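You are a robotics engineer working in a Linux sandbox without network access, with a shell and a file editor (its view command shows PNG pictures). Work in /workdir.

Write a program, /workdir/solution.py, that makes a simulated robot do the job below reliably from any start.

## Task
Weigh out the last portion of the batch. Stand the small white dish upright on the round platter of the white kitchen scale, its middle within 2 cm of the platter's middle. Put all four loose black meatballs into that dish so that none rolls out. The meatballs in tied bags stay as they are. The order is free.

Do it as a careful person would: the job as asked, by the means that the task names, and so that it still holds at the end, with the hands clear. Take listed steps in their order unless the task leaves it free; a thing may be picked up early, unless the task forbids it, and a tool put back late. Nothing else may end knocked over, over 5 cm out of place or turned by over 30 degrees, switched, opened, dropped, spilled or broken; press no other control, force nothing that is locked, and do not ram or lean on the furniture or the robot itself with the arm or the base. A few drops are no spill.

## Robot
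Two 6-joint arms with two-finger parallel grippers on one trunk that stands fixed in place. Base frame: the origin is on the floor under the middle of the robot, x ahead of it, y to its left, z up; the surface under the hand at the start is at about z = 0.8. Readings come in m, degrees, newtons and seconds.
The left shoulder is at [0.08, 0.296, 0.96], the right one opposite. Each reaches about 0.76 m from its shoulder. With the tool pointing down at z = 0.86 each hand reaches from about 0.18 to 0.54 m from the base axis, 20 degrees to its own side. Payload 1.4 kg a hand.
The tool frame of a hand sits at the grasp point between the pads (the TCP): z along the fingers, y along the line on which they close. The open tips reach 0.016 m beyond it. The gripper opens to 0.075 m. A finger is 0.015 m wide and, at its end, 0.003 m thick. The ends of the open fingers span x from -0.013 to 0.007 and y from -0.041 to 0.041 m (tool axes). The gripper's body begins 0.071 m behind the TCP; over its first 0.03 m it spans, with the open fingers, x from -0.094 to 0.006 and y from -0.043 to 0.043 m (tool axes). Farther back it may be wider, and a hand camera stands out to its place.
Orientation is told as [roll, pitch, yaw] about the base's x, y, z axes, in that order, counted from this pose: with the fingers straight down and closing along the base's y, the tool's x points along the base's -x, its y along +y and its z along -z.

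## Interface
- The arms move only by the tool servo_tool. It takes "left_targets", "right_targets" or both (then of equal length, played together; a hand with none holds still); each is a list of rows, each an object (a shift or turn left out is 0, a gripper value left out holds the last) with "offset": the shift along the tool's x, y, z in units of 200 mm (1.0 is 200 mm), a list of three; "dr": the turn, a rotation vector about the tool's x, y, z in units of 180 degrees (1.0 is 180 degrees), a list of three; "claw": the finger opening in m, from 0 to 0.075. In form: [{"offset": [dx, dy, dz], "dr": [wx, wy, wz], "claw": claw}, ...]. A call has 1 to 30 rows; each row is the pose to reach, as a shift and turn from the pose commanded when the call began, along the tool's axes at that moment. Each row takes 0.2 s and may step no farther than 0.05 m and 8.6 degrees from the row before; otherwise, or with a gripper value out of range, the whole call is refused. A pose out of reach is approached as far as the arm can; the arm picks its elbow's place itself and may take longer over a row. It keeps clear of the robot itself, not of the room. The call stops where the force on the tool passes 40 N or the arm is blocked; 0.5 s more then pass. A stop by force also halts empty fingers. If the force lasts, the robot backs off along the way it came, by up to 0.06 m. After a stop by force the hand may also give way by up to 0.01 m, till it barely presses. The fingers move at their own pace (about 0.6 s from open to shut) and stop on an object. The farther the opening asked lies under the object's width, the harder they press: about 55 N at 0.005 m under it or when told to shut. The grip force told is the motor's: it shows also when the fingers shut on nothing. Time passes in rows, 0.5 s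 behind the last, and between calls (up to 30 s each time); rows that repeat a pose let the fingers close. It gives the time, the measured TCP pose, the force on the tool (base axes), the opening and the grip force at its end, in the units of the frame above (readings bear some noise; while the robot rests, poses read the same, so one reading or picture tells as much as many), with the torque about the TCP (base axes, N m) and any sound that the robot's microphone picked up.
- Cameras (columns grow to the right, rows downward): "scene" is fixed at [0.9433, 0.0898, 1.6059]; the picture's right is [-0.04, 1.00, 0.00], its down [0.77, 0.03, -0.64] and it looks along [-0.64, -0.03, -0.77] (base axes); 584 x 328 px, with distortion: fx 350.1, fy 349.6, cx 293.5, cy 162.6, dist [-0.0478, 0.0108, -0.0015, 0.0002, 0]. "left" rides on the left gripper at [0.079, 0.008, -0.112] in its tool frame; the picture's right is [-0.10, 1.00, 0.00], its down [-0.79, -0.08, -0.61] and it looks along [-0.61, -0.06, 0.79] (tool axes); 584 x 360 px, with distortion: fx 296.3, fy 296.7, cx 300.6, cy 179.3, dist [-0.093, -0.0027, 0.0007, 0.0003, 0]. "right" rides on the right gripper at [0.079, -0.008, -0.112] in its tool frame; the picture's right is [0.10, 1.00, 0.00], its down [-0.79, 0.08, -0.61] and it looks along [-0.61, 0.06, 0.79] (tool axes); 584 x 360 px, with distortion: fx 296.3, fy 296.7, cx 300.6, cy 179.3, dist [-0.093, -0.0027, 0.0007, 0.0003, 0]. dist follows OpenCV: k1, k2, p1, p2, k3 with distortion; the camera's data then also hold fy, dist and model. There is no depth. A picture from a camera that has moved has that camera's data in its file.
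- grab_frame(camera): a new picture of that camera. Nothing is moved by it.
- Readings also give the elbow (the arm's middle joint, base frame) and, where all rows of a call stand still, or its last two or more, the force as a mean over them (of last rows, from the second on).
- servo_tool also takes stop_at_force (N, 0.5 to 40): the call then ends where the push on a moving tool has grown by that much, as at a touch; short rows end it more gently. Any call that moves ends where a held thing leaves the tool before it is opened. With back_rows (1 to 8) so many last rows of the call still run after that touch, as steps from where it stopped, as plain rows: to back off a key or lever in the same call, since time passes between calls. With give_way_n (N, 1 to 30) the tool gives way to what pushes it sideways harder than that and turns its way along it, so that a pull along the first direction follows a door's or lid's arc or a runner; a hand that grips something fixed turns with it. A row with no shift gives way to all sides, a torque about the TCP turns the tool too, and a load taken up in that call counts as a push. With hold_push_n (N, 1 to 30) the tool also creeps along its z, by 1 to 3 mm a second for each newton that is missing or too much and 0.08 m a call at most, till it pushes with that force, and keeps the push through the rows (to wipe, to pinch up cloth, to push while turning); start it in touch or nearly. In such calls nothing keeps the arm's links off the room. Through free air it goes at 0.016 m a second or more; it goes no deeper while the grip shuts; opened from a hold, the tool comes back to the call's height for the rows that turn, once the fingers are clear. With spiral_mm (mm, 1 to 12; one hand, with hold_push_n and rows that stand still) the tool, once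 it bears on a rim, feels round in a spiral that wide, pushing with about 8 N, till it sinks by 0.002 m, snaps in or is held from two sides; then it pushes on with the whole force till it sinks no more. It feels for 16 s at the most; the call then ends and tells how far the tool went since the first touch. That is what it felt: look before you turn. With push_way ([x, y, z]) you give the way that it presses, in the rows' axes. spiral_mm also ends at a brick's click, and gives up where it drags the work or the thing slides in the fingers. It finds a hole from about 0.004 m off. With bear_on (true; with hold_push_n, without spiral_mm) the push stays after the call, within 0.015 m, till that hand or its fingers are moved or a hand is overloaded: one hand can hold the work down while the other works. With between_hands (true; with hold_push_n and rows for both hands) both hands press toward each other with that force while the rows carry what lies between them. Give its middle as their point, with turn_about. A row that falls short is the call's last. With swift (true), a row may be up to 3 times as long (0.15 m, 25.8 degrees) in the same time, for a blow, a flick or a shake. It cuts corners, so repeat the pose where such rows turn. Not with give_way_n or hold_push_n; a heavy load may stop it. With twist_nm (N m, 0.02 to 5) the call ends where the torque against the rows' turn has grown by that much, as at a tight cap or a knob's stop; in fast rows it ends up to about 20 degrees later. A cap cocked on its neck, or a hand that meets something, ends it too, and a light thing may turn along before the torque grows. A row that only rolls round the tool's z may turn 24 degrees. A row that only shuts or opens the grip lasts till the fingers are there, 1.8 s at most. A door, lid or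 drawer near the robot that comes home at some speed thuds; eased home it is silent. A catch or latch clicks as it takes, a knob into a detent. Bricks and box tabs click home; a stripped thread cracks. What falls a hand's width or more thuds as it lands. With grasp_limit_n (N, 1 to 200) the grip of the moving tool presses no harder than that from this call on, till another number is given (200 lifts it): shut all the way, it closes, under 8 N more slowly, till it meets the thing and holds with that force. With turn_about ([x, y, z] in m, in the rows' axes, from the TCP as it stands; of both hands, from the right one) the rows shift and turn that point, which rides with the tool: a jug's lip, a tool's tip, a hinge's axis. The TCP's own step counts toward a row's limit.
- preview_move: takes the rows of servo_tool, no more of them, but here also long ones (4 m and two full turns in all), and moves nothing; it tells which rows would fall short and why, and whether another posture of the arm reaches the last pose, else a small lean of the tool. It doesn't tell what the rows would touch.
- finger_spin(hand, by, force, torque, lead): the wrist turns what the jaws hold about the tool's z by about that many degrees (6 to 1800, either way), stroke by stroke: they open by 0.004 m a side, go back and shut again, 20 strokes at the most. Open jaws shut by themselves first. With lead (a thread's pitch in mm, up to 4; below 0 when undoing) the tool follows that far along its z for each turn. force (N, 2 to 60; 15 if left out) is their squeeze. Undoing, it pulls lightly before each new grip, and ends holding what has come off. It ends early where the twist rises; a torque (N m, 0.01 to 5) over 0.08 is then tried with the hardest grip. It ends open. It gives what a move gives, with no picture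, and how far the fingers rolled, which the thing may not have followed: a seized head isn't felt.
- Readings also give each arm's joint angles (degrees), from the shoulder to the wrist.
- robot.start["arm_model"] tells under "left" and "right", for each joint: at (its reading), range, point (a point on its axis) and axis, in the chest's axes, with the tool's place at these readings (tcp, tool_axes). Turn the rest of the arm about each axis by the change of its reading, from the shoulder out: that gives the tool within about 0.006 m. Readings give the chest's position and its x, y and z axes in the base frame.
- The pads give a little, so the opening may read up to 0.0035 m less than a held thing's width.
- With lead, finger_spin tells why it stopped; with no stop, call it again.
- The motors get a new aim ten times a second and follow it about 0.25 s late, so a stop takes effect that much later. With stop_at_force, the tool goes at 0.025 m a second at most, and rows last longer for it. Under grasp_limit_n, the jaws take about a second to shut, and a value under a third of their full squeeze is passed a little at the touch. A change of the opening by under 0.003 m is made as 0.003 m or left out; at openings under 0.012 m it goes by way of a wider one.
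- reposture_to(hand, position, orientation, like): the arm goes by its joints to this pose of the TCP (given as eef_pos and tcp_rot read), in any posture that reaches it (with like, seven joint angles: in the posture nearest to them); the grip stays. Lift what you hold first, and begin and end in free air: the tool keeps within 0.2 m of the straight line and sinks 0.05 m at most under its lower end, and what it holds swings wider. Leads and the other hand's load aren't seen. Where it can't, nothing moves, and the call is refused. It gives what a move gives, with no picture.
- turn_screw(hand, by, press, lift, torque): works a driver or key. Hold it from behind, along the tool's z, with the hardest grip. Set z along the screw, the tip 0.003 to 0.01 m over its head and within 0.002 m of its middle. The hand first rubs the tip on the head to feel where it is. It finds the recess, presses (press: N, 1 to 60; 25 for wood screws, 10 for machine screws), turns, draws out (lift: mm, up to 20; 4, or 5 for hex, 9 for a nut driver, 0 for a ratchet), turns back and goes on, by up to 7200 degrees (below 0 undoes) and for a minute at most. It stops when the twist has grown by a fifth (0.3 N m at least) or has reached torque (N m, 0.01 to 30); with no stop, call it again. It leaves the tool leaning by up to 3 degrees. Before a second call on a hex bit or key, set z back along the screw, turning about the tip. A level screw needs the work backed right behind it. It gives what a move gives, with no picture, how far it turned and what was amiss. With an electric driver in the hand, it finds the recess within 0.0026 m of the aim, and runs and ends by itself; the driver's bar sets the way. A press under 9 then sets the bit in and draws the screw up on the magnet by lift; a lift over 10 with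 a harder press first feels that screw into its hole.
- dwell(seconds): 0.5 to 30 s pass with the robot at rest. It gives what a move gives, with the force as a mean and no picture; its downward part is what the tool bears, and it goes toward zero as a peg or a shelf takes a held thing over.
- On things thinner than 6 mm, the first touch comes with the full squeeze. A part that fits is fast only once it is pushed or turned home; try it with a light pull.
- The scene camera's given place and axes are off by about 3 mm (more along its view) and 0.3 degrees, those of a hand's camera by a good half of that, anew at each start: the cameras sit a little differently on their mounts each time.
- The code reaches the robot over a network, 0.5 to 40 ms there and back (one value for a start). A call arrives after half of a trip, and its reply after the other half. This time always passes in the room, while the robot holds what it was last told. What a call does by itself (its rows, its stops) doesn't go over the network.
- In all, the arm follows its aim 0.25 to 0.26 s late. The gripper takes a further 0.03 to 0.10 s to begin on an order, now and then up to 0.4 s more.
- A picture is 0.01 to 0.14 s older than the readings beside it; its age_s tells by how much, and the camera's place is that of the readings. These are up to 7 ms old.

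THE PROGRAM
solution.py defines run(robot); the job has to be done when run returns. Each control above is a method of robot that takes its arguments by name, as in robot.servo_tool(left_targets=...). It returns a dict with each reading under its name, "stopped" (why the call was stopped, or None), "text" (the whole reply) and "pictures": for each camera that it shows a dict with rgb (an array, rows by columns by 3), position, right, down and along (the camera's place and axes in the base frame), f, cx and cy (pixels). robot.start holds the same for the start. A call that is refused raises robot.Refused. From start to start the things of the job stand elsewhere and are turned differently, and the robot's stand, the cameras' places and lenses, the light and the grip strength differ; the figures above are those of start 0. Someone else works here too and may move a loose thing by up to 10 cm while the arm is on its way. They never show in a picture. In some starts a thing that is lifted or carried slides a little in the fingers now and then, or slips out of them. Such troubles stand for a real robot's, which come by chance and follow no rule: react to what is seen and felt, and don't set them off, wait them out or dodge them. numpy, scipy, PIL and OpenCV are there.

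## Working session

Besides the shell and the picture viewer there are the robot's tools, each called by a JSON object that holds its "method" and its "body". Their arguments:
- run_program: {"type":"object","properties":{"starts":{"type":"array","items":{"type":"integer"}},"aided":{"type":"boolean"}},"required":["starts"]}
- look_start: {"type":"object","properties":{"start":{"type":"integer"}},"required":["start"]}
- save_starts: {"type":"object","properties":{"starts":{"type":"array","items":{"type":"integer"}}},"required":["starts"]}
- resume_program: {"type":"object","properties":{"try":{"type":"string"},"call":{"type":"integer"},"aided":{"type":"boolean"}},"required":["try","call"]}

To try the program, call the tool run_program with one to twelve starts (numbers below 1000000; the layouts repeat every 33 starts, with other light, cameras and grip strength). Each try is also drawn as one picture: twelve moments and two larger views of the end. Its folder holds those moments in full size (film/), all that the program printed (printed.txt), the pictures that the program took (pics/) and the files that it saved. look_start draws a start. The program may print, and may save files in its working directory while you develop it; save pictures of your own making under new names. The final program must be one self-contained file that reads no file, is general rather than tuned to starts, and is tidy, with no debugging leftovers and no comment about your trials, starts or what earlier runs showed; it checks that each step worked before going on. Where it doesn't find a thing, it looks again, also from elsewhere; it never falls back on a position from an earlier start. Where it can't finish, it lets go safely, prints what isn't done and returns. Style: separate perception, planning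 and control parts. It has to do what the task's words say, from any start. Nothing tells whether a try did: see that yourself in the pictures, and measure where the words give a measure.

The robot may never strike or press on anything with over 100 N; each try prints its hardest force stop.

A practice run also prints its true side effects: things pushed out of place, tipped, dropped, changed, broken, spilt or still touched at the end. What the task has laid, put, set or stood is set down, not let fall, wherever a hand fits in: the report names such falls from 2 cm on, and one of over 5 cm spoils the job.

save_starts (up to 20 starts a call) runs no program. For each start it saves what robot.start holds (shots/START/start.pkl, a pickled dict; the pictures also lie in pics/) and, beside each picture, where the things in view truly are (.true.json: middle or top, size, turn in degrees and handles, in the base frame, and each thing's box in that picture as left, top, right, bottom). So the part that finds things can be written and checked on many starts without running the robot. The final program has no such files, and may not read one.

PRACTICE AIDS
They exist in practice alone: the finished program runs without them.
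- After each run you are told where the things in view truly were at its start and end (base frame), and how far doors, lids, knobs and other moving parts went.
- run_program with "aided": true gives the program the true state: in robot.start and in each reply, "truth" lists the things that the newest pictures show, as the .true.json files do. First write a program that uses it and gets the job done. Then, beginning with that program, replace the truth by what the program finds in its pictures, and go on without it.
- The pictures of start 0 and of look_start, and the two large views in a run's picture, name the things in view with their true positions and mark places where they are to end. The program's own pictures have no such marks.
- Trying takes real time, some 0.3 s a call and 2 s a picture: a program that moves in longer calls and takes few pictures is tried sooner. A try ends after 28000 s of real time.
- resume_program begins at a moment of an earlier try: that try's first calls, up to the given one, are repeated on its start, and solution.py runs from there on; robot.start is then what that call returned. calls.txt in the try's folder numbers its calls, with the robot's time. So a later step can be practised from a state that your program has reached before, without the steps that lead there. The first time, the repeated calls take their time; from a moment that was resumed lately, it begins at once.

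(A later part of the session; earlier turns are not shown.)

```bash
cd /workdir/dev && cat src/e_control.py src/f_job.py debug_tail.py show.py common.py
```

```text
# ======================================================================= control

class Arm:
    """Moves an arm along joint paths. A joint trails its command by its play, so the command leads by that."""

    PLAY = np.array([0.15, 0.8, 0.55, 0.5, 0.22, 0.33])

    def __init__(self, robot, hand):
        self.robot, self.hand = robot, hand
        self.kinematics = Kinematics(robot.start, hand)
        self.read(robot.start)
        self.command = self.joints

    def read(self, reply):
        self.joints = np.array(reply[f'{self.hand}_joint angles'])[self.kinematics.used]
        self.opening = reply[f'{self.hand}_opening']

    def send(self, rows, **options):
        reply = self.robot.servo_tool(**{f'{self.hand}_targets': rows}, **options)
        self.read(reply)
        return reply

    def play_through(self, commands, step):
        """Command these joint angles one after the other, in rows no longer than step."""
        way = np.vstack([self.command, commands])
        tcps, axes = self.kinematics.forward(way)
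        turned = np.degrees(np.linalg.norm(rotvec_of(axes[1:] @ np.swapaxes(axes[:-1], 1, 2)), axis=1))
        lengths = np.maximum(np.linalg.norm(np.diff(tcps, axis=0), axis=1) / step, turned / 5.5)
        marks = np.append(0, np.cumsum(lengths + 1e-6))
        times = np.append(np.linspace(0, marks[-1], int(marks[-1]) + 2)[1:], marks[-1])
        rows = np.stack([np.interp(times, marks, column) for column in way.T], -1)
        for first in range(0, len(rows), 30):
            part = rows[first:first + 30]
            (origin, frame), (tcps, axes) = self.kinematics.forward(self.command), self.kinematics.forward(part)
            reply = self.send([{'offset': (shift / 0.2).tolist(), 'dr': (twist / np.pi).tolist()}
                               for shift, twist in zip((tcps - origin) @ frame, rotvec_of(frame.T @ axes))])
            self.command = self.joints + np.clip(part[-1] - self.joints, -1.5 * self.PLAY, 1.5 * self.PLAY)
            if reply['stopped'] or np.abs(part[-1] - self.command).max() > 2.5:
                self.command = self.joints + np.clip(part[-1] - self.joints, -self.PLAY, self.PLAY)
                raise Setback(f"the arm stopped short: {reply['stopped']}")

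    def follow(self, path, step=0.022):
        commands, lead, last = [], self.command - self.joints, self.joints
        for goal in path:
            lead = np.where(np.abs(goal - last) > 0.03, self.PLAY * np.sign(goal - last), lead)
            commands += [last + 0.25 * (goal - last) + lead, goal + lead]
            last = goal
        self.play_through(commands, step)

    def settle(self, goal, tolerance=0.0012):
        """Creep onto the goal. Gives how far the tool stays from it."""
        for tries_left in (2, 1, 0):
            miss = np.linalg.norm(self.kinematics.forward(goal)[0] - self.kinematics.forward(self.joints)[0])
            if miss < tolerance or not tries_left:
                return miss
            error, lead = goal - self.joints, self.command - self.joints
            ahead = np.sign(error) * np.maximum(0.85 * self.PLAY, lead * np.sign(error))
            self.play_through([np.where(np.abs(error) > 0.08, goal + ahead, self.command)], 0.01)

    def set_fingers(self, opening, force=None):
        self.send([{'claw': float(opening)}] * 2, **({'grasp_limit_n': force} if force else {}))


# =========================================================================== job

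class Job:
    """Looks, does the next step, checks it, and repeats."""

    STEP_LIMIT = 18
    DISH_FORCE, BALL_FORCE = 30, 5
    OFF_CENTRE = 0.012

    def __init__(self, robot):
        self.arm, self.other_arm = Arm(robot, 'left'), Arm(robot, 'right')
        self.eyes = Eyes(robot, self.arm, self.other_arm)
        self.load = NO_POINTS
        self.loose, self.served, self.delivered = [], [], 0

    @property
    def estimate(self):
        return self.eyes.estimate

    def planner(self, balls=None, without=()):
        balls = self.loose + self.served if balls is None else balls
        return Planner(self.estimate.arm(), self.arm.joints, Obstacles(self.estimate, balls, without))

    def tool(self):
        return self.estimate.arm().forward(self.arm.joints)

    # ---- moves

    def travel(self, goal, without=()):
        points = np.vstack([hand_points(self.arm.opening), self.load])
        self.arm.follow(self.planner(without=without).transit(goal, points), 0.016 if len(self.load) else 0.028)

    def hover(self, thing, grip, without=()):
        self.travel(self.planner().joints_at(thing + grip.offset + grip.retreat, grip.axes), without)

    def slide(self, thing, grip, share):
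        """Go along the grip's approach till that share of it is left."""
        path = self.planner().line(thing + grip.offset + share * grip.retreat, grip.axes)
        self.arm.follow(path, 0.008)
        if share == 0 and self.arm.settle(path[-1]) > 0.005:
            raise Setback('something is in the way of the fingers')

    def rise(self, height):
        self.arm.follow(self.planner().rise(height), 0.01)

    def park_other_arm(self):
        kinematics = self.other_arm.kinematics
        planner = Planner(kinematics, self.other_arm.joints, Obstacles(self.estimate))
        lifted = planner.rise(max(PARKING[2] - planner.tcp[2], 0.01))
        self.other_arm.follow([*lifted, planner.joints_at(PARKING, tool_axes(-25, 0))], 0.03)

    # ---- looking

    def lookouts(self):
        yield np.array([0.36, 0.15, TABLE]), 0.22
        for name, along, distance in (('dish', 0, 0.1), ('tray', -0.09, 0.15)):
            if name in self.estimate.known:
                yield to_base(self.estimate[name], np.array([along, 0, 0.02])), distance
        for x, y in ((0.45, -0.08), (0.3, 0.34), (0.3, 0.0), (0.5, 0.3)):
            yield np.array([x, y, TABLE]), 0.22

    def survey(self):
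        """Look from one place after another till the things are found and the balls are accounted for."""
        self.estimate.known.discard('ball')
        loose, served = [], []
        for place, distance in self.lookouts():
            self.travel(self.planner().lookout(place, distance))
            if self.arm.opening < FULLY_OPEN - 0.003:
                self.arm.set_fingers(FULLY_OPEN)
            sights = [self.eyes.look(camera, search=True) for camera in ('scene', 'left')]
            if not self.estimate.known >= {'scale', 'tray', 'dish'}:
                continue
            for sight in sights:
                served = max(served, self.eyes.balls(sight, 'dish')[:BALL_COUNT], key=len)
                for ball in self.eyes.balls(sight, 'tray'):
                    if all(np.linalg.norm(ball - other) > 1.5 * BALL_RADIUS for other in loose):
                        loose.append(ball)
            self.loose, self.served = loose, served
            if len(loose) + max(len(served), self.delivered if loose else 0) >= BALL_COUNT:
                return
        if not self.estimate.known >= {'scale', 'tray', 'dish'}:
            raise Setback('the scale, the tray or the dish is not to be seen')

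    def confirm(self, name, cameras):
        """Look again, and give up the step if the thing is in sight of a camera and isn't where it was."""
        sights = []
        for camera in cameras:
            sights.append(self.eyes.look(camera))
            if name in sights[-1].seen:
                return sights[-1]
            if name in sights[-1].missed:
                raise Setback(f'the {name} is not where it was')

    def platter(self):
        return to_base(self.estimate['scale'], PLATTER_HEIGHT * UP)

    def dish_is_placed(self):
        offset = self.estimate['dish'][:3] - self.platter()
        return np.linalg.norm(offset[:2]) < self.OFF_CENTRE and abs(offset[2]) < 0.01

    # ---- the dish

    def take_dish(self):
        def plan():
            return self.planner(self.loose, ['dish']).take_dish(self.estimate['dish'], self.platter())

        grip = plan()
        self.arm.set_fingers(grip.opening)
        self.hover(self.estimate['dish'][:3], grip)
        self.confirm('dish', ['left', 'scene'])
        grip = plan()
        self.hover(self.estimate['dish'][:3], grip)
        self.slide(self.estimate['dish'][:3], grip, 0.45)
        self.confirm('dish', ['left'])
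        self.slide(self.estimate['dish'][:3], grip, 0)
        self.arm.set_fingers(0, self.DISH_FORCE)
        self.note_dish_in_hand()
        self.rise(0.03)
        self.measure_dish_in_hand()

    def note_dish_in_hand(self):
        tcp, axes = self.tool()
        dish = self.estimate['dish']
        self.dish_in_hand = (dish[:3] - tcp) @ axes, axes.T @ axes_of(dish)[:, 2]
        self.load = (to_base(dish, dish_points()) - tcp) @ axes

    def measure_dish_in_hand(self):
        tcp, axes = self.tool()
        foot, normal = self.dish_in_hand
        tilt = np.cross(UP, axes @ normal)
        tilt = unit(tilt) * np.degrees(np.arcsin(np.linalg.norm(tilt)))
        self.estimate.place('dish', np.array([*(tcp + axes @ foot), *tilt[:2], 0]), Estimate.IN_HAND)
        if 'dish' not in self.eyes.look('left').seen:
            raise Setback('the dish is not in the fingers')
        self.note_dish_in_hand()

    def set_dish_down(self):
        def plan():
            return self.planner(self.loose, ['dish']).set_dish(self.platter(), self.estimate['dish'])

        self.hover(self.platter(), plan(), ['dish'])
        self.measure_dish_in_hand()
        grip = plan()
        self.slide(self.platter(), grip, 0)
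        self.arm.set_fingers(grip.opening)
        self.load = NO_POINTS
        self.estimate.place('dish', standing(*self.platter()))
        self.slide(self.platter(), grip._replace(retreat=-0.05 * grip.axes[:, 2]), 1)

    # ---- the balls

    def take_ball(self):
        ball = self.loose.pop(0)
        self.estimate.place('ball', standing(*ball))
        grip = self.planner().take_ball(ball)
        self.arm.set_fingers(grip.opening)
        self.hover(ball, grip)
        self.confirm('ball', ['left', 'scene'])
        grip = self.planner().take_ball(self.estimate['ball'][:3])
        if abs(grip.opening - self.arm.opening) > 0.003:
            self.arm.set_fingers(grip.opening)
        self.hover(self.estimate['ball'][:3], grip)
        self.slide(self.estimate['ball'][:3], grip, 0.4)
        self.confirm('ball', ['left'])
        self.slide(self.estimate['ball'][:3], grip, 0)
        self.arm.set_fingers(0, self.BALL_FORCE)
        self.estimate.known.discard('ball')
        self.check_ball_in_hand()
        tcp, axes = self.tool()
        self.ball_in_hand = (self.estimate['ball'][:3] - tcp) @ axes * [1, 0, 1]
        self.load = ball_points(self.ball_in_hand)
        self.rise(0.06)
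        self.check_ball_in_hand()

    def check_ball_in_hand(self):
        if not 0.016 < self.arm.opening < 0.033:
            self.load = NO_POINTS
            raise Setback('no meatball is in the fingers')

    def serve_ball(self):
        def plan():
            return self.planner().serve_ball(self.estimate['dish'][:3], resting_spots(self.estimate, 'dish'),
                                             self.ball_in_hand, self.arm.opening)

        grip = plan()
        self.hover(self.estimate['dish'][:3], grip._replace(retreat=-0.075 * grip.axes[:, 2]))
        self.check_ball_in_hand()
        sight = self.confirm('dish', ['left', 'scene'])
        if sight:
            self.served = self.eyes.balls(sight, 'dish')[:BALL_COUNT - 1]
        grip = plan()
        self.hover(self.estimate['dish'][:3], grip)
        self.slide(self.estimate['dish'][:3], grip, 0)
        self.check_ball_in_hand()
        self.arm.set_fingers(grip.opening)
        self.load = NO_POINTS
        self.delivered += 1
        self.slide(self.estimate['dish'][:3], grip, 1)

    # ---- the whole

    def back_off(self):
        self.load = NO_POINTS
        self.arm.set_fingers(0.036)
        self.rise(max(0.01, TABLE + 0.11 - self.tool()[0][2]))

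    def run(self):
        self.park_other_arm()
        for _ in range(self.STEP_LIMIT):
            try:
                self.survey()
                if not self.dish_is_placed():
                    self.take_dish()
                    self.set_dish_down()
                elif self.loose:
                    self.take_ball()
                    self.serve_ball()
                else:
                    break
            except Setback as setback:
                print(f'Setback: {setback}.')
                self.back_off()
        print(f'{len(self.served)} meatballs are in the dish.')


def run(robot):
    Job(robot).run()


# ---- practice-only logging
import pickle as _pk, time as _time, traceback as _tb
np.set_printoptions(precision=1, suppress=True, linewidth=200)
_LOG, _PICS, _NOW = [], [], {'t': 0, 'truth': {}}
def _say(*a): _LOG.append('%6.1f ' % _NOW['t'] + ' '.join(str(x) for x in a))
def _truth(r):
    if 'truth' in r:
        T = {}
        for t in r['truth']: T.setdefault(t['name'], []).append(t)
        _NOW['truth'] = T
def _wrap(cls, name, after=None, before=None):
    f = getattr(cls, name)
    def g(self, *a, **k):
        if before: before(self, *a, **k)
        r = f(self, *a, **k)
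        if after: after(self, r, *a, **k)
        return r
    setattr(cls, name, g)
def _sent(self, r, rows, **o):
    _NOW['t'] = r['time']; _NOW['n'] = _NOW.get('n', 0) + 1
    extra = [l for l in r['text'].split('\n') if l and not l.startswith(('time', 'left_', 'right_', 'chest', 'left joints allow', 'right joints allow', 'truth'))]
    if extra or r['stopped']: _say('TEXT', r['stopped'], str(extra)[:400])
    if 'claw' in rows[0]: _say('  claw %.3f -> %.4f grip %s' % (rows[0]['claw'], self.opening, r[self.hand + '_grip_force']))
    _NOW['F'] = r[self.hand + '_contact_force']
def _moved(self, r, path, *a):
    _say('  move', self.hand, self.kinematics.forward(self.joints)[0] * 1e3, 'miss', (self.kinematics.forward(self.joints)[0] - self.kinematics.forward(path[-1])[0]) * 1e3, 'dq', np.round(self.joints - path[-1], 2).tolist(), 'F', _NOW['F'], 'open %.4f' % self.opening)
def _settled(self, r, goal, *a):
    _say('  settle', (self.kinematics.forward(self.joints)[0] - self.kinematics.forward(goal)[0]) * 1e3, 'q', self.joints, 'F', _NOW['F'])
def _prelook(self, camera, **k):
    _NOW['pre'] = self.estimate.arm().forward(self.arm.joints); _NOW['st'] = self.estimate.state.copy(); _NOW['fits'] = []
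def _looked(self, sight, camera, **k):
    E = self.estimate; p, R = E.arm().forward(self.arm.joints); p0, R0 = _NOW['pre']
    th = ' '.join('%s%s' % (n[0], np.round((E[n][:3] - _NOW['st'][E.ROWS[n]][:3]) * 1e3, 1).tolist()) for n in ('dish', 'ball') if n in sight.seen)
    _say('LOOK #%d' % (len(_PICS)), camera, 'arm', (p - p0) * 1e3, '%.1fdeg' % np.degrees(np.linalg.norm(rotvec_of(R @ R0.T))), th, ' / '.join(' '.join('%s%.2f' % (n[0], x) for n, x in f.items()) for f in _NOW['fits'] if f), 'MISSED %s' % sight.missed if sight.missed else '')
    _PICS.append(dict(camera=camera, picture=_NOW['pic'], q=self.arm.joints.copy(), opening=self.arm.opening, free=sight.camera.free, state=E.state.copy(), cov=E.cov.copy(), known=set(E.known), t=_NOW['t'], truth=_NOW['truth'], balls=[], step=_NOW.get('step')))
def _balls(self, r, sight, place, *a):
    _say('  balls', place, [np.round(b * 1e3).astype(int).tolist() for b in r])
    for P in _PICS[-2:]:
        if P['free'] is sight.camera.free: P['balls'] += list(r)
def _planned(name):
    def f(self, g, thing, *a):
        p = np.asarray(thing)[:3] + g.offset
        room = min(self.obstacles.room((p + k * g.retreat)[None], g.axes[None], hand_points(g.opening))[0] for k in (0, .15, .35, .65))
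        _say('  plan', name, 'at', np.asarray(thing)[:3] * 1e3, 'off', g.offset * 1e3, 'tilt %.0f lean %.0f open %.0f room %.1f' % (np.degrees(np.arccos(-g.axes[2, 2])), np.degrees(np.arcsin(g.axes[2, 1])), g.opening * 1e3, room * 1e3), 'q', self.kinematics.inverse(p, g.axes)[0].round())
    return f
_wrap(Arm, 'send', _sent); _wrap(Arm, 'follow', _moved); _wrap(Arm, 'settle', _settled)
_wrap(Eyes, 'look', _looked, _prelook); _wrap(Eyes, 'balls', _balls)
_wrap(Estimate, 'fitted', lambda s, r, *a: _NOW.setdefault('fits', []).append(r[1]))
for _n in ('take_ball', 'serve_ball', 'take_dish', 'set_dish'): _wrap(Planner, _n, _planned(_n))
for _n in ('survey', 'take_dish', 'set_dish_down', 'take_ball', 'serve_ball', 'back_off'):
    _wrap(Job, _n, None, lambda s, *a, _n=_n, **k: (_NOW.update(step=_n), _say('==', _n, 'call', _NOW.get('n', 0))))
_wrap(Job, 'measure_dish_in_hand', lambda s, r: _say('  in hand', s.dish_in_hand[0] * 1e3, 'tilt', s.estimate['dish'][3:5], 'foot', s.estimate['dish'][:3] * 1e3))
_init = Setback.__init__
def _setback(self, *a):
    _init(self, *a)
    if 'out of reach' not in a[0]: _say('SETBACK', *a)
Setback.__init__ = _setback
_run = run
class _Robot:
    def __init__(s, robot): s.r = robot
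    def __getattr__(s, n): return getattr(s.r, n)
    def grab_frame(s, camera):
        r = s.r.grab_frame(camera=camera); _NOW['pic'] = r['pictures'][camera]; _NOW['n'] = _NOW.get('n', 0) + 1; _truth(r); return r
def run(robot):
    t = _time.time()
    try:
        _run(_Robot(robot))
    except BaseException:
        _say(_tb.format_exc()); raise
    finally:
        _say('real %.0f s, cpu %.0f s' % (_time.time() - t, _time.process_time()))
        open('dbg.txt', 'w').write('\n'.join(_LOG) + '\n')
        for P in _PICS: P['picture'] = dict(P['picture'], rgb=cv2.imencode('.png', P['picture']['rgb'])[1]); P['free'] = cv2.imencode('.png', P['free'])[1]
        _pk.dump(({k: v for k, v in robot.start.items() if k != 'pictures'}, _PICS), open('pics.pkl', 'wb'))
import sys,glob
from common import *
exec(source('abc'))
def read(run):
    d=glob.glob(f'/workdir/runs/{run}*')[0]; st,P=pickle.load(open(d+'/pics.pkl','rb'))
    for p in P: p['picture']['rgb']=cv2.imdecode(p['picture']['rgb'],1); p['free']=cv2.imdecode(p['free'],0)
    return st,P
def restore(st,p):
    E=Estimate(Kinematics(st,'left')); E.state=p['state'].copy(); E.cov=p['cov'].copy(); E.known=set(p['known'])
    v=View(p['picture'],p['q'] if p['camera']=='left' else None); v.free=p['free']; return E,v
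if __name__=='__main__':
    st,P=read(sys.argv[1]); ims=[]; raw='raw' in sys.argv
    for i in [int(a) for a in sys.argv[2:] if a.lstrip('-').isdigit()]:
        p=P[i]; E,v=restore(st,p); im=p['picture']['rgb'].copy() if raw or not E.known else overlay(p['picture']['rgb'],E,v,sorted(E.known),1,extra=p['balls'])
        cv2.putText(im,f"{i} {p['step']}",(3,im.shape[0]-6),0,.5,(255,255,0),1); ims.append(im)
    save('a.png',grid(ims,3 if len(ims)>4 else 2))
import pickle, json, numpy as np, cv2
def load(s):
    return pickle.load(open(f'/workdir/shots/{s}/start.pkl','rb'))
def truth(s):
    out={}
    for c in ('scene','left','right'):
        for t in json.load(open(f'/workdir/shots/{s}/pics/000_{c}.true.json'))['things']:
            out[(t['name'],tuple(t['centre']))]=t
    return list(out.values())
def save(name,rgb): cv2.imwrite('/workdir/view/'+name,np.ascontiguousarray(rgb[...,::-1]))
def grid(ims,nc):
    h=max(i.shape[0] for i in ims); w=max(i.shape[1] for i in ims)
    nr=(len(ims)+nc-1)//nc
    G=np.zeros((nr*h,nc*w,3),np.uint8)
    for k,i in enumerate(ims):
        G[k//nc*h:k//nc*h+i.shape[0],k%nc*w:k%nc*w+i.shape[1]]=i
    return G
def zoom(im,box,k,gain=1.0):
    c=im[box[1]:box[3],box[0]:box[2]].astype(np.float32)
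    return np.clip(cv2.resize(c,None,fx=k,fy=k,interpolation=cv2.INTER_CUBIC)*gain,0,255).astype(np.uint8)
def things(s):
    T=truth(s); g=lambda n:[np.array(t['centre']) for t in T if t['name']==n]
    pl=g('scale platter')[0]
    return dict(dish=g('dip dish')[0]+[0,0,.015],platter=pl+[0,0,.004],balls=np.array(g('black meatball')),tray=pl+[.194,.26,.015])
def ticks(im,box,k,step=20):
    for x in range(-(-box[0]//step)*step,box[2],step):
        X=int((x-box[0]+.5)*k); cv2.line(im,(X,0),(X,im.shape[0]),(0,160,255),1); cv2.putText(im,str(x),(X+2,12),0,.4,(255,255,0),1)
    for y in range(-(-box[1]//step)*step,box[3],step):
        Y=int((y-box[1]+.5)*k); cv2.line(im,(0,Y),(im.shape[1],Y),(0,160,255),1); cv2.putText(im,str(y),(2,Y-2),0,.4,(255,255,0),1)
    return im
def source(parts='ab'):
    import glob
    return '\n'.join(open(f).read() for f in sorted(glob.glob('/workdir/dev/src/*.py')) if f.split('/')[-1][0] in parts)
def overlay(rgb,E,view,names,k=2,box=None,gain=1.0,extra=()):
    cam,P,_=E.edges(view,names); uv=cam.project(P); vis=E.in_sight(cam,P)
    box=box or (0,0,rgb.shape[1],rgb.shape[0]); box=[int(max(0,b)) for b in box]
    rgb=rgb.copy(); edge=cv2.morphologyEx(view.free,cv2.MORPH_GRADIENT,np.ones((2,2)))>0; rgb[edge]=(0,90,200)
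    im=zoom(rgb,box,k,gain)
    for p,v in zip((uv-box[:2]+.5)*k-.5,vis):
        if abs(p).max()<5000: cv2.circle(im,tuple(np.round(p).astype(int)),1,(0,255,0) if v else (255,0,0),-1)
    for e in extra:
        p=(cam.project(e)-box[:2]+.5)*k-.5
        if abs(p).max()<5000: cv2.circle(im,tuple(np.round(p).astype(int)),int(cam.scale(e)*.013*k),(255,255,0),1)
    return im
```

```bash
cd /workdir && ls runs runs/006* && cat runs/006_start4/dbg.txt | cut -c1-230
```

```text
runs:
003_start0
004_start0
005_start11
005_start4
005_start6
005_start8
006_start4

runs/006_start4:
calls.txt
dbg.txt
film
film.png
pics
pics.pkl
printed.txt
solution.py
   2.8   move right [ 270.1 -400.2 1000.4] miss [ 0.1 -0.2  0.4] dq [0.28, -0.06, -0.06, 0.01, 0.41, -0.11] F [3.9, -1.1, 2.0] open 0.0750
   2.8 == survey call 1
   4.7   move left [ 363.1  147.4 1021.6] miss [ 1.3 -1.8 -0.7] dq [0.07, 0.44, -0.42, -0.02, -0.19, 0.12] F [-5.6, 2.5, -2.8] open 0.0750
   4.7 LOOK #0 scene arm [0. 0. 0.] 0.0deg d[365.9, 170.8, 800.0] d0.74 s0.78 t0.77 
   4.7 LOOK #1 left arm [-3.4 -6.6  2.8] 4.0deg d[1.0, 0.3, 0.1] f0.91 / d0.97 s0.88 t0.90 
   4.7   balls dish []
   4.7   balls tray [[584, 226, 814], [544, 169, 815], [570, 113, 814], [535, 228, 814]]
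   4.7   balls dish []
   4.7   balls tray [[586, 224, 814], [540, 227, 815], [573, 113, 814], [546, 170, 814]]
   4.7 == take_dish call 4
   4.7   plan take_dish at [367.  171.1 800.1] off [-28.9 -29.8  28.5] tilt 22 lean 22 open 30 room 9.2 q [ 39.  31. 104.  48. 111.  -2.]
   7.8   claw 0.030 -> 0.0301 grip 0.1
   9.8   move left [328.4 134.6 882. ] miss [-0.2  0.  -2.4] dq [0.01, 0.06, 0.45, -0.6, -0.05, -0.08] F [0.1, -0.3, 1.9] open 0.0301
   9.8 LOOK #2 left arm [-0.2 -0.1 -0.7] 0.2deg d[-0.2, -0.0, 0.0] d0.80 t0.68 
   9.8   plan take_dish at [366.8 171.  800.1] off [-29.1 -29.9  28.3] tilt 22 lean 22 open 30 room 9.0 q [ 39.  31. 104.  48. 112.  -1.]
  11.1   move left [326.3 136.8 882.9] miss [-1.9  2.3 -1.9] dq [-0.01, 0.2, 0.41, 0.12, 0.1, -0.12] F [-0.3, 2.0, -0.1] open 0.0301
  12.8   move left [335.7 145.  851.6] miss [-0.   1.2 -2.5] dq [-0.09, 0.3, 0.27, -0.36, 0.08, -0.35] F [0.2, -1.0, 1.3] open 0.0301
  12.8 LOOK #3 left arm [-0.1 -0.3 -0.5] 0.2deg d[-0.1, 0.1, 0.1] d0.84 t0.71 
  14.6   move left [341.  152.6 827.3] miss [-0.8  0.7 -2.2] dq [0.02, 0.18, 0.35, -0.4, -0.01, -0.26] F [-1.9, 1.3, 2.6] open 0.0301
  16.7   settle [ 2.7 -2.7  0.7] q [ 39.   30.8 104.1  47.9 111.5  -1.4] F [0.6, 0.0, -1.2]
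  19.2   claw 0.000 -> 0.0039 grip 29.5
  20.7   move left [346.  146.8 861. ] miss [-0.9 -0.4 -0.8] dq [0.1, 0.04, 0.14, -0.08, -0.1, 0.0] F [0.5, 0.5, -2.3] open 0.0039
  20.7 LOOK #4 left arm [-1.1  1.1  0. ] 0.1deg d[3.6, -1.8, 6.5] d0.97 t0.73 
  20.7   in hand [-1.5 30.4 38.8] tilt [ 8.2 -8.4] foot [369.5 168.9 835.8]
  20.7 == set_dish_down call 16
  20.7   plan set_dish at [460.2 -80.8 838.2] off [-31.8  18.5  32.7] tilt 10 lean 10 open 22 room 14.6 q [ 49.  62.  37.  75.  93. -70.]
  25.0   move left [424.9 -41.1 884.1] miss [-2.4  2.4 -7. ] dq [-0.07, 0.6, 0.37, 0.28, -0.29, 0.0] F [-2.5, 2.5, -1.3] open 0.0039
  25.0 LOOK #5 left arm [ 0.4 -0.  -2.9] 0.5deg d[-1.8, 0.9, -2.8] d0.83 s0.75 
  25.0   in hand [-2.  28.1 38.2] tilt [0.4 4.2] foot [446.6 -69.  852.3]
  25.0   plan set_dish at [460.9 -81.3 838.4] off [-31.4  17.3  31.1] tilt 13 lean 13 open 22 room 12.4 q [ 50.  59.  43.  70.  96. -69.]
  27.0   move left [437.9 -54.6 871.2] miss [ 0.8 -1.5  4.2] dq [-0.01, -0.2, -0.59, 0.22, -0.15, 0.1] F [-3.7, 4.6, 2.0] open 0.0039
  28.9   settle [ 2.8 -1.5  3. ] q [ 49.5  58.5  43.7  69.4  96.1 -69.4] F [-1.0, 1.4, 3.0]
  30.0   claw 0.022 -> 0.0219 grip 0.3
  32.6   move left [424.2 -45.3 907.8] miss [-2.7  4.4 -8. ] dq [-0.07, 0.82, 0.22, 0.92, 0.02, -0.25] F [1.4, -2.0, -1.4] open 0.0219
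  32.6 == survey call 23
  36.0   move left [ 346.2  179.  1020. ] miss [-0.   0.7  0.9] dq [0.39, 0.58, -0.9, 0.93, 0.99, 0.19] F [2.6, -1.5, 1.5] open 0.0219
  37.3   claw 0.075 -> 0.0750 grip 0.0
  37.3 LOOK #6 scene arm [ 0.2 -0.1  0. ] 0.0deg d[-1.5, 0.2, 0.0] d0.91 s0.77 t0.82 
  37.3 LOOK #7 left arm [-0.9 -1.5  1.1] 0.5deg d[1.1, 0.1, 0.7] f0.24 / d0.86 s0.74 t0.79 
  37.3   balls dish []
  37.3   balls tray [[584, 226, 814], [543, 170, 814], [571, 115, 815], [534, 229, 814]]
  37.3   balls dish []
  37.3   balls tray [[544, 169, 814], [586, 225, 814], [539, 227, 814], [573, 114, 814]]
  37.3 == take_ball call 27
  37.3   plan take_ball at [583.7 226.4 814.5] off [-4.2  2.2  7.9] tilt 18 lean 0 open 44 room 7.2 q [  7.  67.  37.  64.  83. -20.]
  40.3   claw 0.044 -> 0.0451 grip 0.0
  43.3   move left [566.5 237.5 881.1] miss [ 1.3 -0.6 -1.4] dq [0.07, 0.63, -0.88, 0.22, 0.22, 0.62] F [5.1, -0.4, 1.6] open 0.0451
  43.3 LOOK #8 left arm [-0.9 -2.2  0.6] 0.2deg b[0.3, 0.5, -0.0] b1.00 t0.68 
  43.3   plan take_ball at [584.  226.8 814.5] off [-4.2  2.1  7.9] tilt 18 lean 0 open 44 room 7.2 q [  7.  67.  37.  63.  83. -20.]
  44.7   move left [564.7 240.6 877. ] miss [-1.7 -0.  -4.9] dq [0.01, 0.24, 0.64, -0.28, 0.08, 0.47] F [2.6, -0.7, 1.7] open 0.0451
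  46.8   move left [576.5 237.  840.4] miss [-0.6  1.7 -4.4] dq [-0.16, 0.43, 0.13, -0.11, -0.05, -0.49] F [6.4, -0.8, 0.5] open 0.0451
  46.8 LOOK #9 left arm [-0.3  2.  -1. ] 0.3deg b[0.0, 0.1, 0.0] b1.00 t0.73 
  48.6   move left [581.7 230.5 817.4] miss [-3.1  0.9 -3.7] dq [-0.01, 0.12, 0.56, 0.14, 0.04, -0.35] F [-2.6, 0.3, 0.7] open 0.0451
  50.8   settle [1.8 1.9 1. ] q [  6.8  67.4  35.3  64.   83.  -19.8] F [-3.8, -0.1, -1.0]
  53.1   claw 0.000 -> 0.0201 grip 4.3
  55.5   move left [589.4 230.3 888.7] miss [ 1.9 -0.2  5.1] dq [0.01, 0.37, -1.82, 0.95, 0.03, -0.0] F [3.4, 0.1, -0.6] open 0.0201
  55.5 == serve_ball call 38
  55.5   plan serve_ball at [460.3 -81.2 839.1] off [-12.3  17.6  29.7] tilt 25 lean 0 open 29 room 4.1 q [ 41.  54.  51.  54.  82. -15.]
  60.4   move left [438.2 -28.5 932.6] miss [ 0.5 -1.5 -0.6] dq [0.13, -0.31, 0.75, -0.99, 0.16, 0.24] F [5.0, -4.7, 1.2] open 0.0201
  60.4 LOOK #10 left arm [ 0.8  1.3 -1.1] 0.1deg d[-0.2, -0.5, 0.0] d0.61 s0.79 
  60.4   balls dish [[471, -108, 871], [432, -87, 871]]
  60.4   plan serve_ball at [460.1 -81.7 839.1] off [-2.3 21.3 29.3] tilt 30 lean 0 open 29 room 3.8 q [ 37.  58.  45.  61.  67. -46.]
  63.0   move left [463.4 -38.4 909.8] miss [0.4 0.7 0.3] dq [-0.01, 0.38, -0.85, 0.66, 0.24, -0.09] F [-4.9, 1.9, -1.2] open 0.0201
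  65.5   move left [464.  -53.4 865.7] miss [ 0.3 -0.8 -1. ] dq [-0.0, 0.21, -0.16, -0.1, -0.16, -0.01] F [-2.4, 1.8, 1.0] open 0.0201
  67.6   settle [ 0.2  0.5 -0.5] q [ 37.2  57.8  45.1  60.6  66.8 -46.4] F [-1.6, 0.7, -0.8]
  68.7   claw 0.029 -> 0.0291 grip 0.1
  71.0   move left [463.7 -39.7 916.9] miss [ 0.8 -0.7  7.4] dq [0.09, -0.62, -0.45, 0.26, 0.24, -0.09] F [5.3, -4.2, 0.9] open 0.0291
  71.0 == survey call 46
  73.8   move left [ 344.9  177.8 1020. ] miss [-2.6 -0.4  0.5] dq [0.15, -0.87, 0.91, -0.46, -0.14, 0.24] F [5.0, -2.6, 3.1] open 0.0291
  75.1   claw 0.075 -> 0.0750 grip 0.0
  75.1 LOOK #11 scene arm [-0. -0.  0.] 0.0deg d[-0.1, -0.1, 0.0] d0.79 s0.79 t0.84 
  75.1 LOOK #12 left arm [ 0.2 -1.3  1. ] 0.4deg d[0.2, -0.0, 0.2] f0.21 / d0.75 s0.68 t0.80 
  75.1   balls dish [[454, -72, 854], [477, -62, 864]]
  75.1   balls tray [[544, 170, 815], [570, 113, 814], [535, 229, 814]]
  75.1   balls dish [[464, -81, 854], [452, -57, 863]]
  75.1   balls tray [[544, 169, 814], [539, 227, 814], [573, 114, 814]]
  75.1 == take_ball call 50
  75.1   plan take_ball at [544.2 170.3 814.5] off [-3.9  1.7  8.2] tilt 15 lean 0 open 44 room 7.2 q [ 14.  59.  51.  59.  87. -10.]
  78.6   claw 0.044 -> 0.0451 grip 0.0
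  81.2   move left [528.3 181.4 884.5] miss [-0.7 -0.6  0.6] dq [-0.01, -0.39, 0.59, -0.34, -0.25, 0.15] F [-3.9, 1.2, -0.7] open 0.0451
  81.2 LOOK #13 left arm [-0.4 -0.8  0.5] 0.5deg d[0.6, 0.1, -0.1] b[-2.0, -0.7, -0.1] b0.91 d0.95 t0.73 
  81.2   plan take_ball at [542.2 169.6 814.4] off [-3.7  0.9  8.4] tilt 12 lean 0 open 44 room 7.8 q [14. 63. 43. 65. 90. -0.]
  83.1   move left [530.3 178.2 886.9] miss [0.2 0.4 2.6] dq [-0.11, -1.16, 1.58, -1.06, -0.15, 0.03] F [0.1, 0.2, 1.1] open 0.0451
  85.0   move left [539.8 174.6 849.5] miss [ 2.  -1.2  2.3] dq [0.09, -0.21, -0.13, -0.31, 0.05, 0.03] F [-1.5, -0.6, 0.5] open 0.0451
  85.0 LOOK #14 left arm [ 0.7  1.3 -0.3] 0.2deg b[0.0, -0.0, -0.0] b0.96 t0.86 
  86.8   move left [543.5 172.7 823.5] miss [ 1.4 -0.5  0.7] dq [0.02, -0.33, 0.47, -0.65, 0.02, 0.05] F [1.2, -0.3, 1.1] open 0.0451
  88.7   settle [-1.2  1.2 -3.4] q [14.5 63.5 43.5 65.2 89.7  0.2] F [5.2, -1.3, -1.3]
  91.2   claw 0.000 -> 0.0189 grip 6.2
  93.4   move left [542.3 174.7 885.9] miss [0.3 0.5 4.3] dq [-0.1, -0.31, -0.39, 0.4, -0.1, -0.0] F [2.6, -1.0, -0.1] open 0.0190
  93.4 == serve_ball call 61
  93.4   plan serve_ball at [460.8 -81.6 839.3] off [  1.1 -11.5  28.7] tilt 30 lean 0 open 28 room 3.5 q [43. 57. 48. 49. 90.  1.]
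  98.2   move left [439.8 -58.9 925.8] miss [-0.7 -1.  -2.1] dq [0.02, 0.14, 0.23, -0.28, -0.4, -0.1] F [1.4, -1.9, -0.6] open 0.0189
  98.2 LOOK #15 left arm [ 0.1  1.6 -1. ] 0.1deg d[-0.0, -0.3, -0.0] d0.95 s0.89 
  98.2   balls dish [[464, -74, 854], [445, -58, 873]]
  98.2   plan serve_ball at [460.8 -81.9 839.3] off [ -2.3 -10.9  25. ] tilt 35 lean 0 open 28 room 2.7 q [ 39.  60.  43.  55.  64. -43.]
 101.6   move left [464.3 -69.7 906.1] miss [0.7 0.1 2.5] dq [0.12, 0.73, -2.08, 1.46, 0.61, 0.18] F [-1.2, -0.4, 1.5] open 0.0189
 103.7   move left [464.8 -85.2 861.8] miss [0.4 0.4 0.3] dq [-0.21, 0.09, -0.15, 0.06, -0.44, 0.34] F [1.7, -0.9, 3.0] open 0.0189
 103.7   settle [0.4 0.4 0.3] q [ 38.8  60.1  43.1  55.5  63.9 -42.6] F [1.7, -0.9, 3.0]
 104.7   claw 0.028 -> 0.0279 grip 0.0
 107.2   move left [462.3 -68.9 900.6] miss [-1.3  0.8 -3. ] dq [0.02, 0.73, -0.88, 0.96, 0.01, -0.12] F [-7.8, 5.7, -3.4] open 0.0279
 107.2 == survey call 67
 110.4   move left [ 345.7  178.1 1020.1] miss [-1.3  0.2  0.9] dq [-0.13, -0.18, -0.0, 0.28, -0.43, -0.27] F [4.3, -1.6, 2.7] open 0.0279
 111.6   claw 0.075 -> 0.0745 grip 0.0
 111.6 LOOK #16 scene arm [-0. -0. -0.] 0.0deg d[-0.1, 0.0, 0.1] d0.68 s0.79 t0.86 
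 111.6 LOOK #17 left arm [ 0.6 -1.7  0.6] 0.5deg d[0.1, -0.2, 0.1] d0.93 s0.64 t0.77 
 111.6   balls dish [[456, -99, 854], [454, -71, 854], [481, -62, 871], [443, -59, 872], [470, -108, 869]]
 111.6   balls tray [[572, 115, 814], [535, 230, 814]]
 111.6   balls dish [[461, -87, 854], [449, -56, 872], [458, -65, 854], [457, -105, 860]]
 111.6   balls tray [[539, 228, 814], [573, 114, 814]]
 111.6 == take_ball call 71
 111.6   plan take_ball at [571.6 114.7 814.5] off [-1.3  6.8  6.1] tilt 36 lean 0 open 44 room 5.8 q [ 13.  65.  42.  60.  57. -62.]
 116.7   claw 0.044 -> 0.0445 grip 0.0
 119.5   move left [570.6 167.3 884.3] miss [5.3 0.7 2.6] dq [-0.07, 0.55, -1.63, 0.1, 0.26, -0.28] F [5.0, 0.1, 2.7] open 0.0445
 119.5 LOOK #18 left arm [ 0.1 -1.9  1.7] 0.2deg d[0.2, -0.4, 0.2] b[-1.1, 2.7, -0.4] b0.87 d0.83 s0.78 t0.41 / b0.87 d0.87 s0.78 MISSED {'tray'}
 119.5   plan take_ball at [570.5 117.4 814.1] off [-2.1  5.5  7.1] tilt 27 lean 0 open 44 room 6.0 q [ 15.  66.  40.  62.  68. -51.]
 122.4   move left [558.8 156.5 875.7] miss [-1.2  0.2 -4.6] dq [-0.1, 0.48, 0.12, 0.05, -0.33, -0.12] F [1.9, 0.2, -0.5] open 0.0445
 124.8   move left [569.4 138.9 844.8] miss [ 2.5 -0.1  1.8] dq [-0.01, 0.33, -1.03, 0.32, 0.12, -0.21] F [-2.3, 0.5, 0.1] open 0.0445
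 124.8 LOOK #19 left arm [-1.   0.2 -0.4] 0.2deg d[0.1, 0.1, 0.1] b0.47 d0.96 s0.71 t0.38 / b0.44 d0.96 s0.76 / d0.87 s0.76 MISSED {'ball', 'tray'}
 124.8 SETBACK the ball is not where it was
 124.8 == back_off call 77
 127.0   claw 0.036 -> 0.0345 grip 0.0
 129.4   move left [569.8 139.  904.7] miss [-0.7  0.9 -1.7] dq [-0.03, 0.76, -1.19, 1.02, 0.12, -0.0] F [1.1, -0.1, -0.2] open 0.0345
 129.4 == survey call 79
 132.2   move left [ 353.9  171.  1022.3] miss [-2.4  2.1  2.3] dq [-0.19, -0.4, -0.01, 0.63, -0.09, -0.2] F [5.6, -1.2, 3.3] open 0.0345
 133.3   claw 0.075 -> 0.0745 grip 0.0
 133.3 LOOK #20 scene arm [-0.  0.  0.] 0.0deg d[-0.1, 0.0, 0.0] d0.70 s0.79 t0.87 
 133.3 LOOK #21 left arm [1.3 0.6 0.1] 0.3deg d[0.0, -0.1, 0.0] d0.82 s0.69 t0.78 
 133.3   balls dish [[455, -71, 854], [457, -99, 855], [482, -63, 872], [444, -60, 873], [470, -108, 869]]
 133.3   balls tray [[572, 113, 814], [536, 229, 814]]
 133.3   balls dish [[460, -87, 854], [458, -66, 854], [439, -64, 872]]
 133.3   balls tray [[539, 227, 814], [573, 113, 814]]
 133.3 == take_ball call 83
 133.3   plan take_ball at [571.8 113.5 814.5] off [-1.3  6.8  6.1] tilt 36 lean 0 open 44 room 5.8 q [ 13.  65.  42.  60.  57. -62.]
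 138.7   claw 0.044 -> 0.0435 grip 0.0
 141.4   move left [567.9 166.4 886.6] miss [ 2.5 -0.   6.1] dq [0.06, -0.52, -0.39, -0.14, 0.35, 0.34] F [0.1, -0.6, 1.5] open 0.0435
 141.4 LOOK #22 left arm [-1.5  0.5 -0.3] 0.3deg d[-0.2, -0.2, 0.1] b[1.1, 1.0, -0.1] b0.91 d0.82 s0.79 t0.43 / b0.91 d0.86 s0.83 MISSED {'tray'}
 141.4   plan take_ball at [573.  114.5 814.4] off [-1.3  6.8  6.1] tilt 36 lean 0 open 44 room 5.8 q [ 13.  66.  41.  61.  57. -62.]
 144.2   move left [569.5 166.2 883.4] miss [ 1.4 -0.7  2.8] dq [0.16, -0.18, -0.32, -0.0, 0.31, -0.3] F [-9.8, 0.7, -1.0] open 0.0435
 146.3   move left [573.5 139.8 846.2] miss [ 0.3 -1.4  3.1] dq [-0.02, -0.75, 0.93, -0.7, -0.54, -0.14] F [-0.1, 0.0, 1.9] open 0.0435
 146.3 LOOK #23 left arm [ 2.1 -0.4 -0.8] 0.3deg b[0.3, 0.4, -0.0] b0.78 s0.59 t0.53 
 148.2   move left [572.5 125.3 815.4] miss [-2.3  0.6 -3.4] dq [-0.17, 0.44, -0.03, 0.41, -0.59, -0.35] F [-1.8, 0.9, 1.1] open 0.0435
 150.3   settle [-0.8  1.2 -2.6] q [ 12.6  64.9  43.8  59.2  57.1 -62.2] F [-1.9, -0.2, -2.3]
 152.2   claw 0.000 -> 0.0235 grip 12.1
 154.4   move left [574.  125.9 876.9] miss [-0.5  0.1 -0.6] dq [0.06, -0.54, 1.15, -0.71, 0.21, 0.0] F [0.4, -0.2, -1.3] open 0.0223
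 154.4 == serve_ball call 94
 154.4   plan serve_ball at [460.8 -82.7 839.9] off [16.9 -1.  33.3] tilt 29 lean 15 open 31 room -1.0 q [ 45.  62.  38.  56.  97. -18.]
 159.0   move left [451.4 -56.7 933.9] miss [-0.  -1.3 -0.8] dq [0.16, 0.04, 0.17, -0.35, 0.16, -0.15] F [2.8, -3.3, 1.0] open 0.0223
 159.0 LOOK #24 left arm [-0.8 -0.2 -0.3] 0.3deg d[-0.0, -0.1, -0.0] d0.90 s0.70 
 159.0   balls dish [[462, -74, 854], [460, -104, 857], [445, -59, 873], [433, -77, 873], [440, -90, 858]]
 159.0   plan serve_ball at [460.7 -82.8 839.8] off [15.7 -2.8 30.2] tilt 29 lean -15 open 31 room 1.4 q [39. 58. 46. 50. 88. 30.]
 163.0   move left [474.9 -69.  912.4] miss [ 3.4 -2.1  3.5] dq [0.15, 0.49, -1.55, 0.31, 0.66, -0.09] F [-5.0, 3.1, -1.2] open 0.0223
 165.2   move left [482.8 -75.6 867.5] miss [1.1 0.1 1.5] dq [-0.11, 0.03, -0.34, 0.15, -0.07, 0.15] F [-4.6, 3.2, 0.7] open 0.0223
 167.3   settle [ 1.1 -1.3  0. ] q [38.9 57.9 46.3 50.  88.  30.1] F [-0.2, -0.6, -1.2]
 168.4   claw 0.031 -> 0.0313 grip 0.0
 170.6   move left [470.9 -66.2 905. ] miss [-0.7  0.7 -3.9] dq [-0.05, 0.09, 0.65, -0.39, -0.14, -0.09] F [1.8, -2.7, -1.0] open 0.0313
 170.6 == survey call 102
 173.6   move left [ 349.3  162.5 1021.2] miss [-1.5 -0.7  0.2] dq [0.3, 0.04, -0.09, 0.32, 0.25, 0.44] F [3.5, -2.7, 1.9] open 0.0313
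 174.7   claw 0.075 -> 0.0746 grip 0.2
 174.7 LOOK #25 scene arm [-0.1 -0.  -0. ] 0.0deg d[-0.1, 0.0, 0.1] d0.95 s0.80 t0.85 
 174.7 LOOK #26 left arm [-0.  -0.4  1. ] 0.4deg  f0.64 / s0.87 t0.88 
 174.7   balls dish [[455, -70, 854], [480, -62, 872], [470, -90, 854], [449, -97, 855], [447, -58, 871], [489, -83, 870], [471, -109, 870]]
 174.7   balls tray [[537, 228, 814]]
 174.7   balls dish [[441, -99, 864]]
 174.7   balls tray [[540, 226, 814]]
 174.7 == take_ball call 106
 174.7   plan take_ball at [536.6 228.3 814.5] off [-3.4  0.5  8.6] tilt 9 lean 0 open 44 room 6.3 q [ 8. 62. 46. 67. 89. -0.]
 178.3   claw 0.044 -> 0.0449 grip 0.1
 180.9   move left [532.8 233.4 890.1] miss [6.2 0.5 4.8] dq [-0.09, 1.08, -3.24, 1.06, 0.24, 0.08] F [4.0, -1.0, 2.1] open 0.0449
 180.9 LOOK #27 left arm [ 0.8 -0.9  0.6] 0.0deg b[-0.8, -0.9, -0.1] b1.00 t0.75 
 180.9   plan take_ball at [535.8 227.4 814.4] off [-3.4  0.5  8.6] tilt 9 lean 0 open 44 room 5.6 q [ 8. 61. 48. 66. 89. -0.]
 182.7   move left [519.5 235.1 870.4] miss [ -5.6   2.3 -14.3] dq [-0.13, 0.39, 2.71, -1.27, 0.12, -0.07] F [-8.8, 0.6, -3.0] open 0.0449
 184.7   move left [530.5 232.  841.5] miss [-0.3  0.  -6.1] dq [-0.03, 0.84, -0.16, -0.16, -0.18, -0.27] F [-5.8, -0.6, 0.5] open 0.0449
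 184.7 LOOK #28 left arm [-0.5  0.9 -0.8] 0.1deg b[-0.1, -0.0, -0.0] b1.00 t0.80 
 186.4   move left [536.  230.3 818.9] miss [ 0.9 -0.2 -4.7] dq [-0.0, 0.98, -0.79, 0.09, -0.09, -0.15] F [-1.5, -0.1, 1.3] open 0.0449
 188.5   settle [ 1.4 -0.5  2.2] q [ 8.1 61.  47.  66.5 89.3 -0.1] F [3.9, -0.2, -0.9]
 190.9   claw 0.000 -> 0.0197 grip 5.1
 193.3   move left [536.4 231.2 877.4] miss [ -0.4   0.9 -11. ] dq [-0.1, 1.93, -1.12, 0.39, 0.0, -0.0] F [12.1, -2.3, 1.2] open 0.0199
 193.3 == serve_ball call 117
 193.3   plan serve_ball at [460.8 -82.6 839.9] off [-26.8   4.6  49.2] tilt 25 lean 0 open 29 room 4.7 q [45. 53. 48. 58. 96. 16.]
 198.3   move left [411.1 -52.2 948.3] miss [-0.6 -0.8 -5.2] dq [-0.03, 0.37, 0.46, -0.42, -0.44, -0.06] F [5.2, -5.2, 2.5] open 0.0199
 198.3 LOOK #29 left arm [-0.   0.7 -0.9] 0.3deg d[0.1, -0.1, 0.0] d0.91 s0.82 t0.57 
 198.3   balls dish [[448, -100, 858], [464, -71, 854], [433, -89, 873], [485, -91, 862], [443, -63, 866]]
 198.3   plan serve_ball at [460.9 -82.7 840. ] off [ 8.2 -8.9 34.9] tilt 30 lean 0 open 29 room 4.0 q [44. 59. 42. 53. 97. 14.]
 200.6   move left [463.2 -75.8 910.9] miss [ 0.5 -1.  -3. ] dq [0.02, 0.09, 0.53, -0.73, -0.11, -0.23] F [-3.1, 2.3, 0.1] open 0.0199
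 202.8   move left [480.4 -86.6 885.5] miss [ 5.3 -5.3 14.3] dq [0.15, -0.82, -1.0, -0.62, 0.39, -0.25] F [-0.5, 1.3, 3.2] open 0.0197
 205.0   settle [ 6.4 -6.4 10.2] q [43.7 58.4 41.9 51.5 97.5 14.3] F [-2.5, 2.1, 5.3]
 205.0 SETBACK something is in the way of the fingers
 205.0 == back_off call 123
 206.2   claw 0.036 -> 0.0359 grip 0.2
 208.1 SETBACK the arm stopped short: None
 208.1 Traceback (most recent call last):
  File "solution.py", line 1173, in run
    self.serve_ball()
    ~~~~~~~~~~~~~~~^^
  File "solution.py", line 1200, in g
    r = f(self, *a, **k)
  File "solution.py", line 1149, in serve_ball
    self.slide(self.estimate['dish'][:3], grip, 0)
    ~~~~~~~~~~^^^^^^^^^^^^^^^^^^^^^^^^^^^^^^^^^^^^
  File "solution.py", line 997, in slide
    raise Setback('something is in the way of the fingers')
<run_path>.Setback: something is in the way of the fingers

During handling of the above exception, another exception occurred:

Traceback (most recent call last):
  File "solution.py", line 1252, in run
    _run(_Robot(robot))
    ~~~~^^^^^^^^^^^^^^^
  File "solution.py", line 1183, in run
    Job(robot).run()
    ~~~~~~~~~~~~~~^^
  File "solution.py", line 1178, in run
    self.back_off()
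    ~~~~~~~~~~~~~^^
  File "solution.py", line 1200, in g
    r = f(self, *a, **k)
  File "solution.py", line 1161, in back_off
    self.rise(max(0.01, TABLE + 0.11 - self.tool()[0][2]))
    ~~~~~~~~~^^^^^^^^^^^^^^^^^^^^^^^^^^^^^^^^^^^^^^^^^^^^^
  File "solution.py", line 1000, in rise
    self.arm.follow(self.planner().rise(height), 0.01)
    ~~~~~~~~~~~~~~~^^^^^^^^^^^^^^^^^^^^^^^^^^^^^^^^^^^
  File "solution.py", line 1200, in g
    r = f(self, *a, **k)
  File "solution.py", line 941, in follow
    self.play_through(commands, step)
    ~~~~~~~~~~~~~~~~~^^^^^^^^^^^^^^^^
  File "solution.py", line 933, in play_through
    raise Setback(f"the arm stopped short: {reply['stopped']}")
<run_path>.Setback: the arm stopped short: None

 208.1 real 312 s, cpu 23 s
```

```bash
cd /workdir/dev && python3 show.py 006 10 14 15 19 20 24 25 28 29 raw
```

```text
(no output)
```

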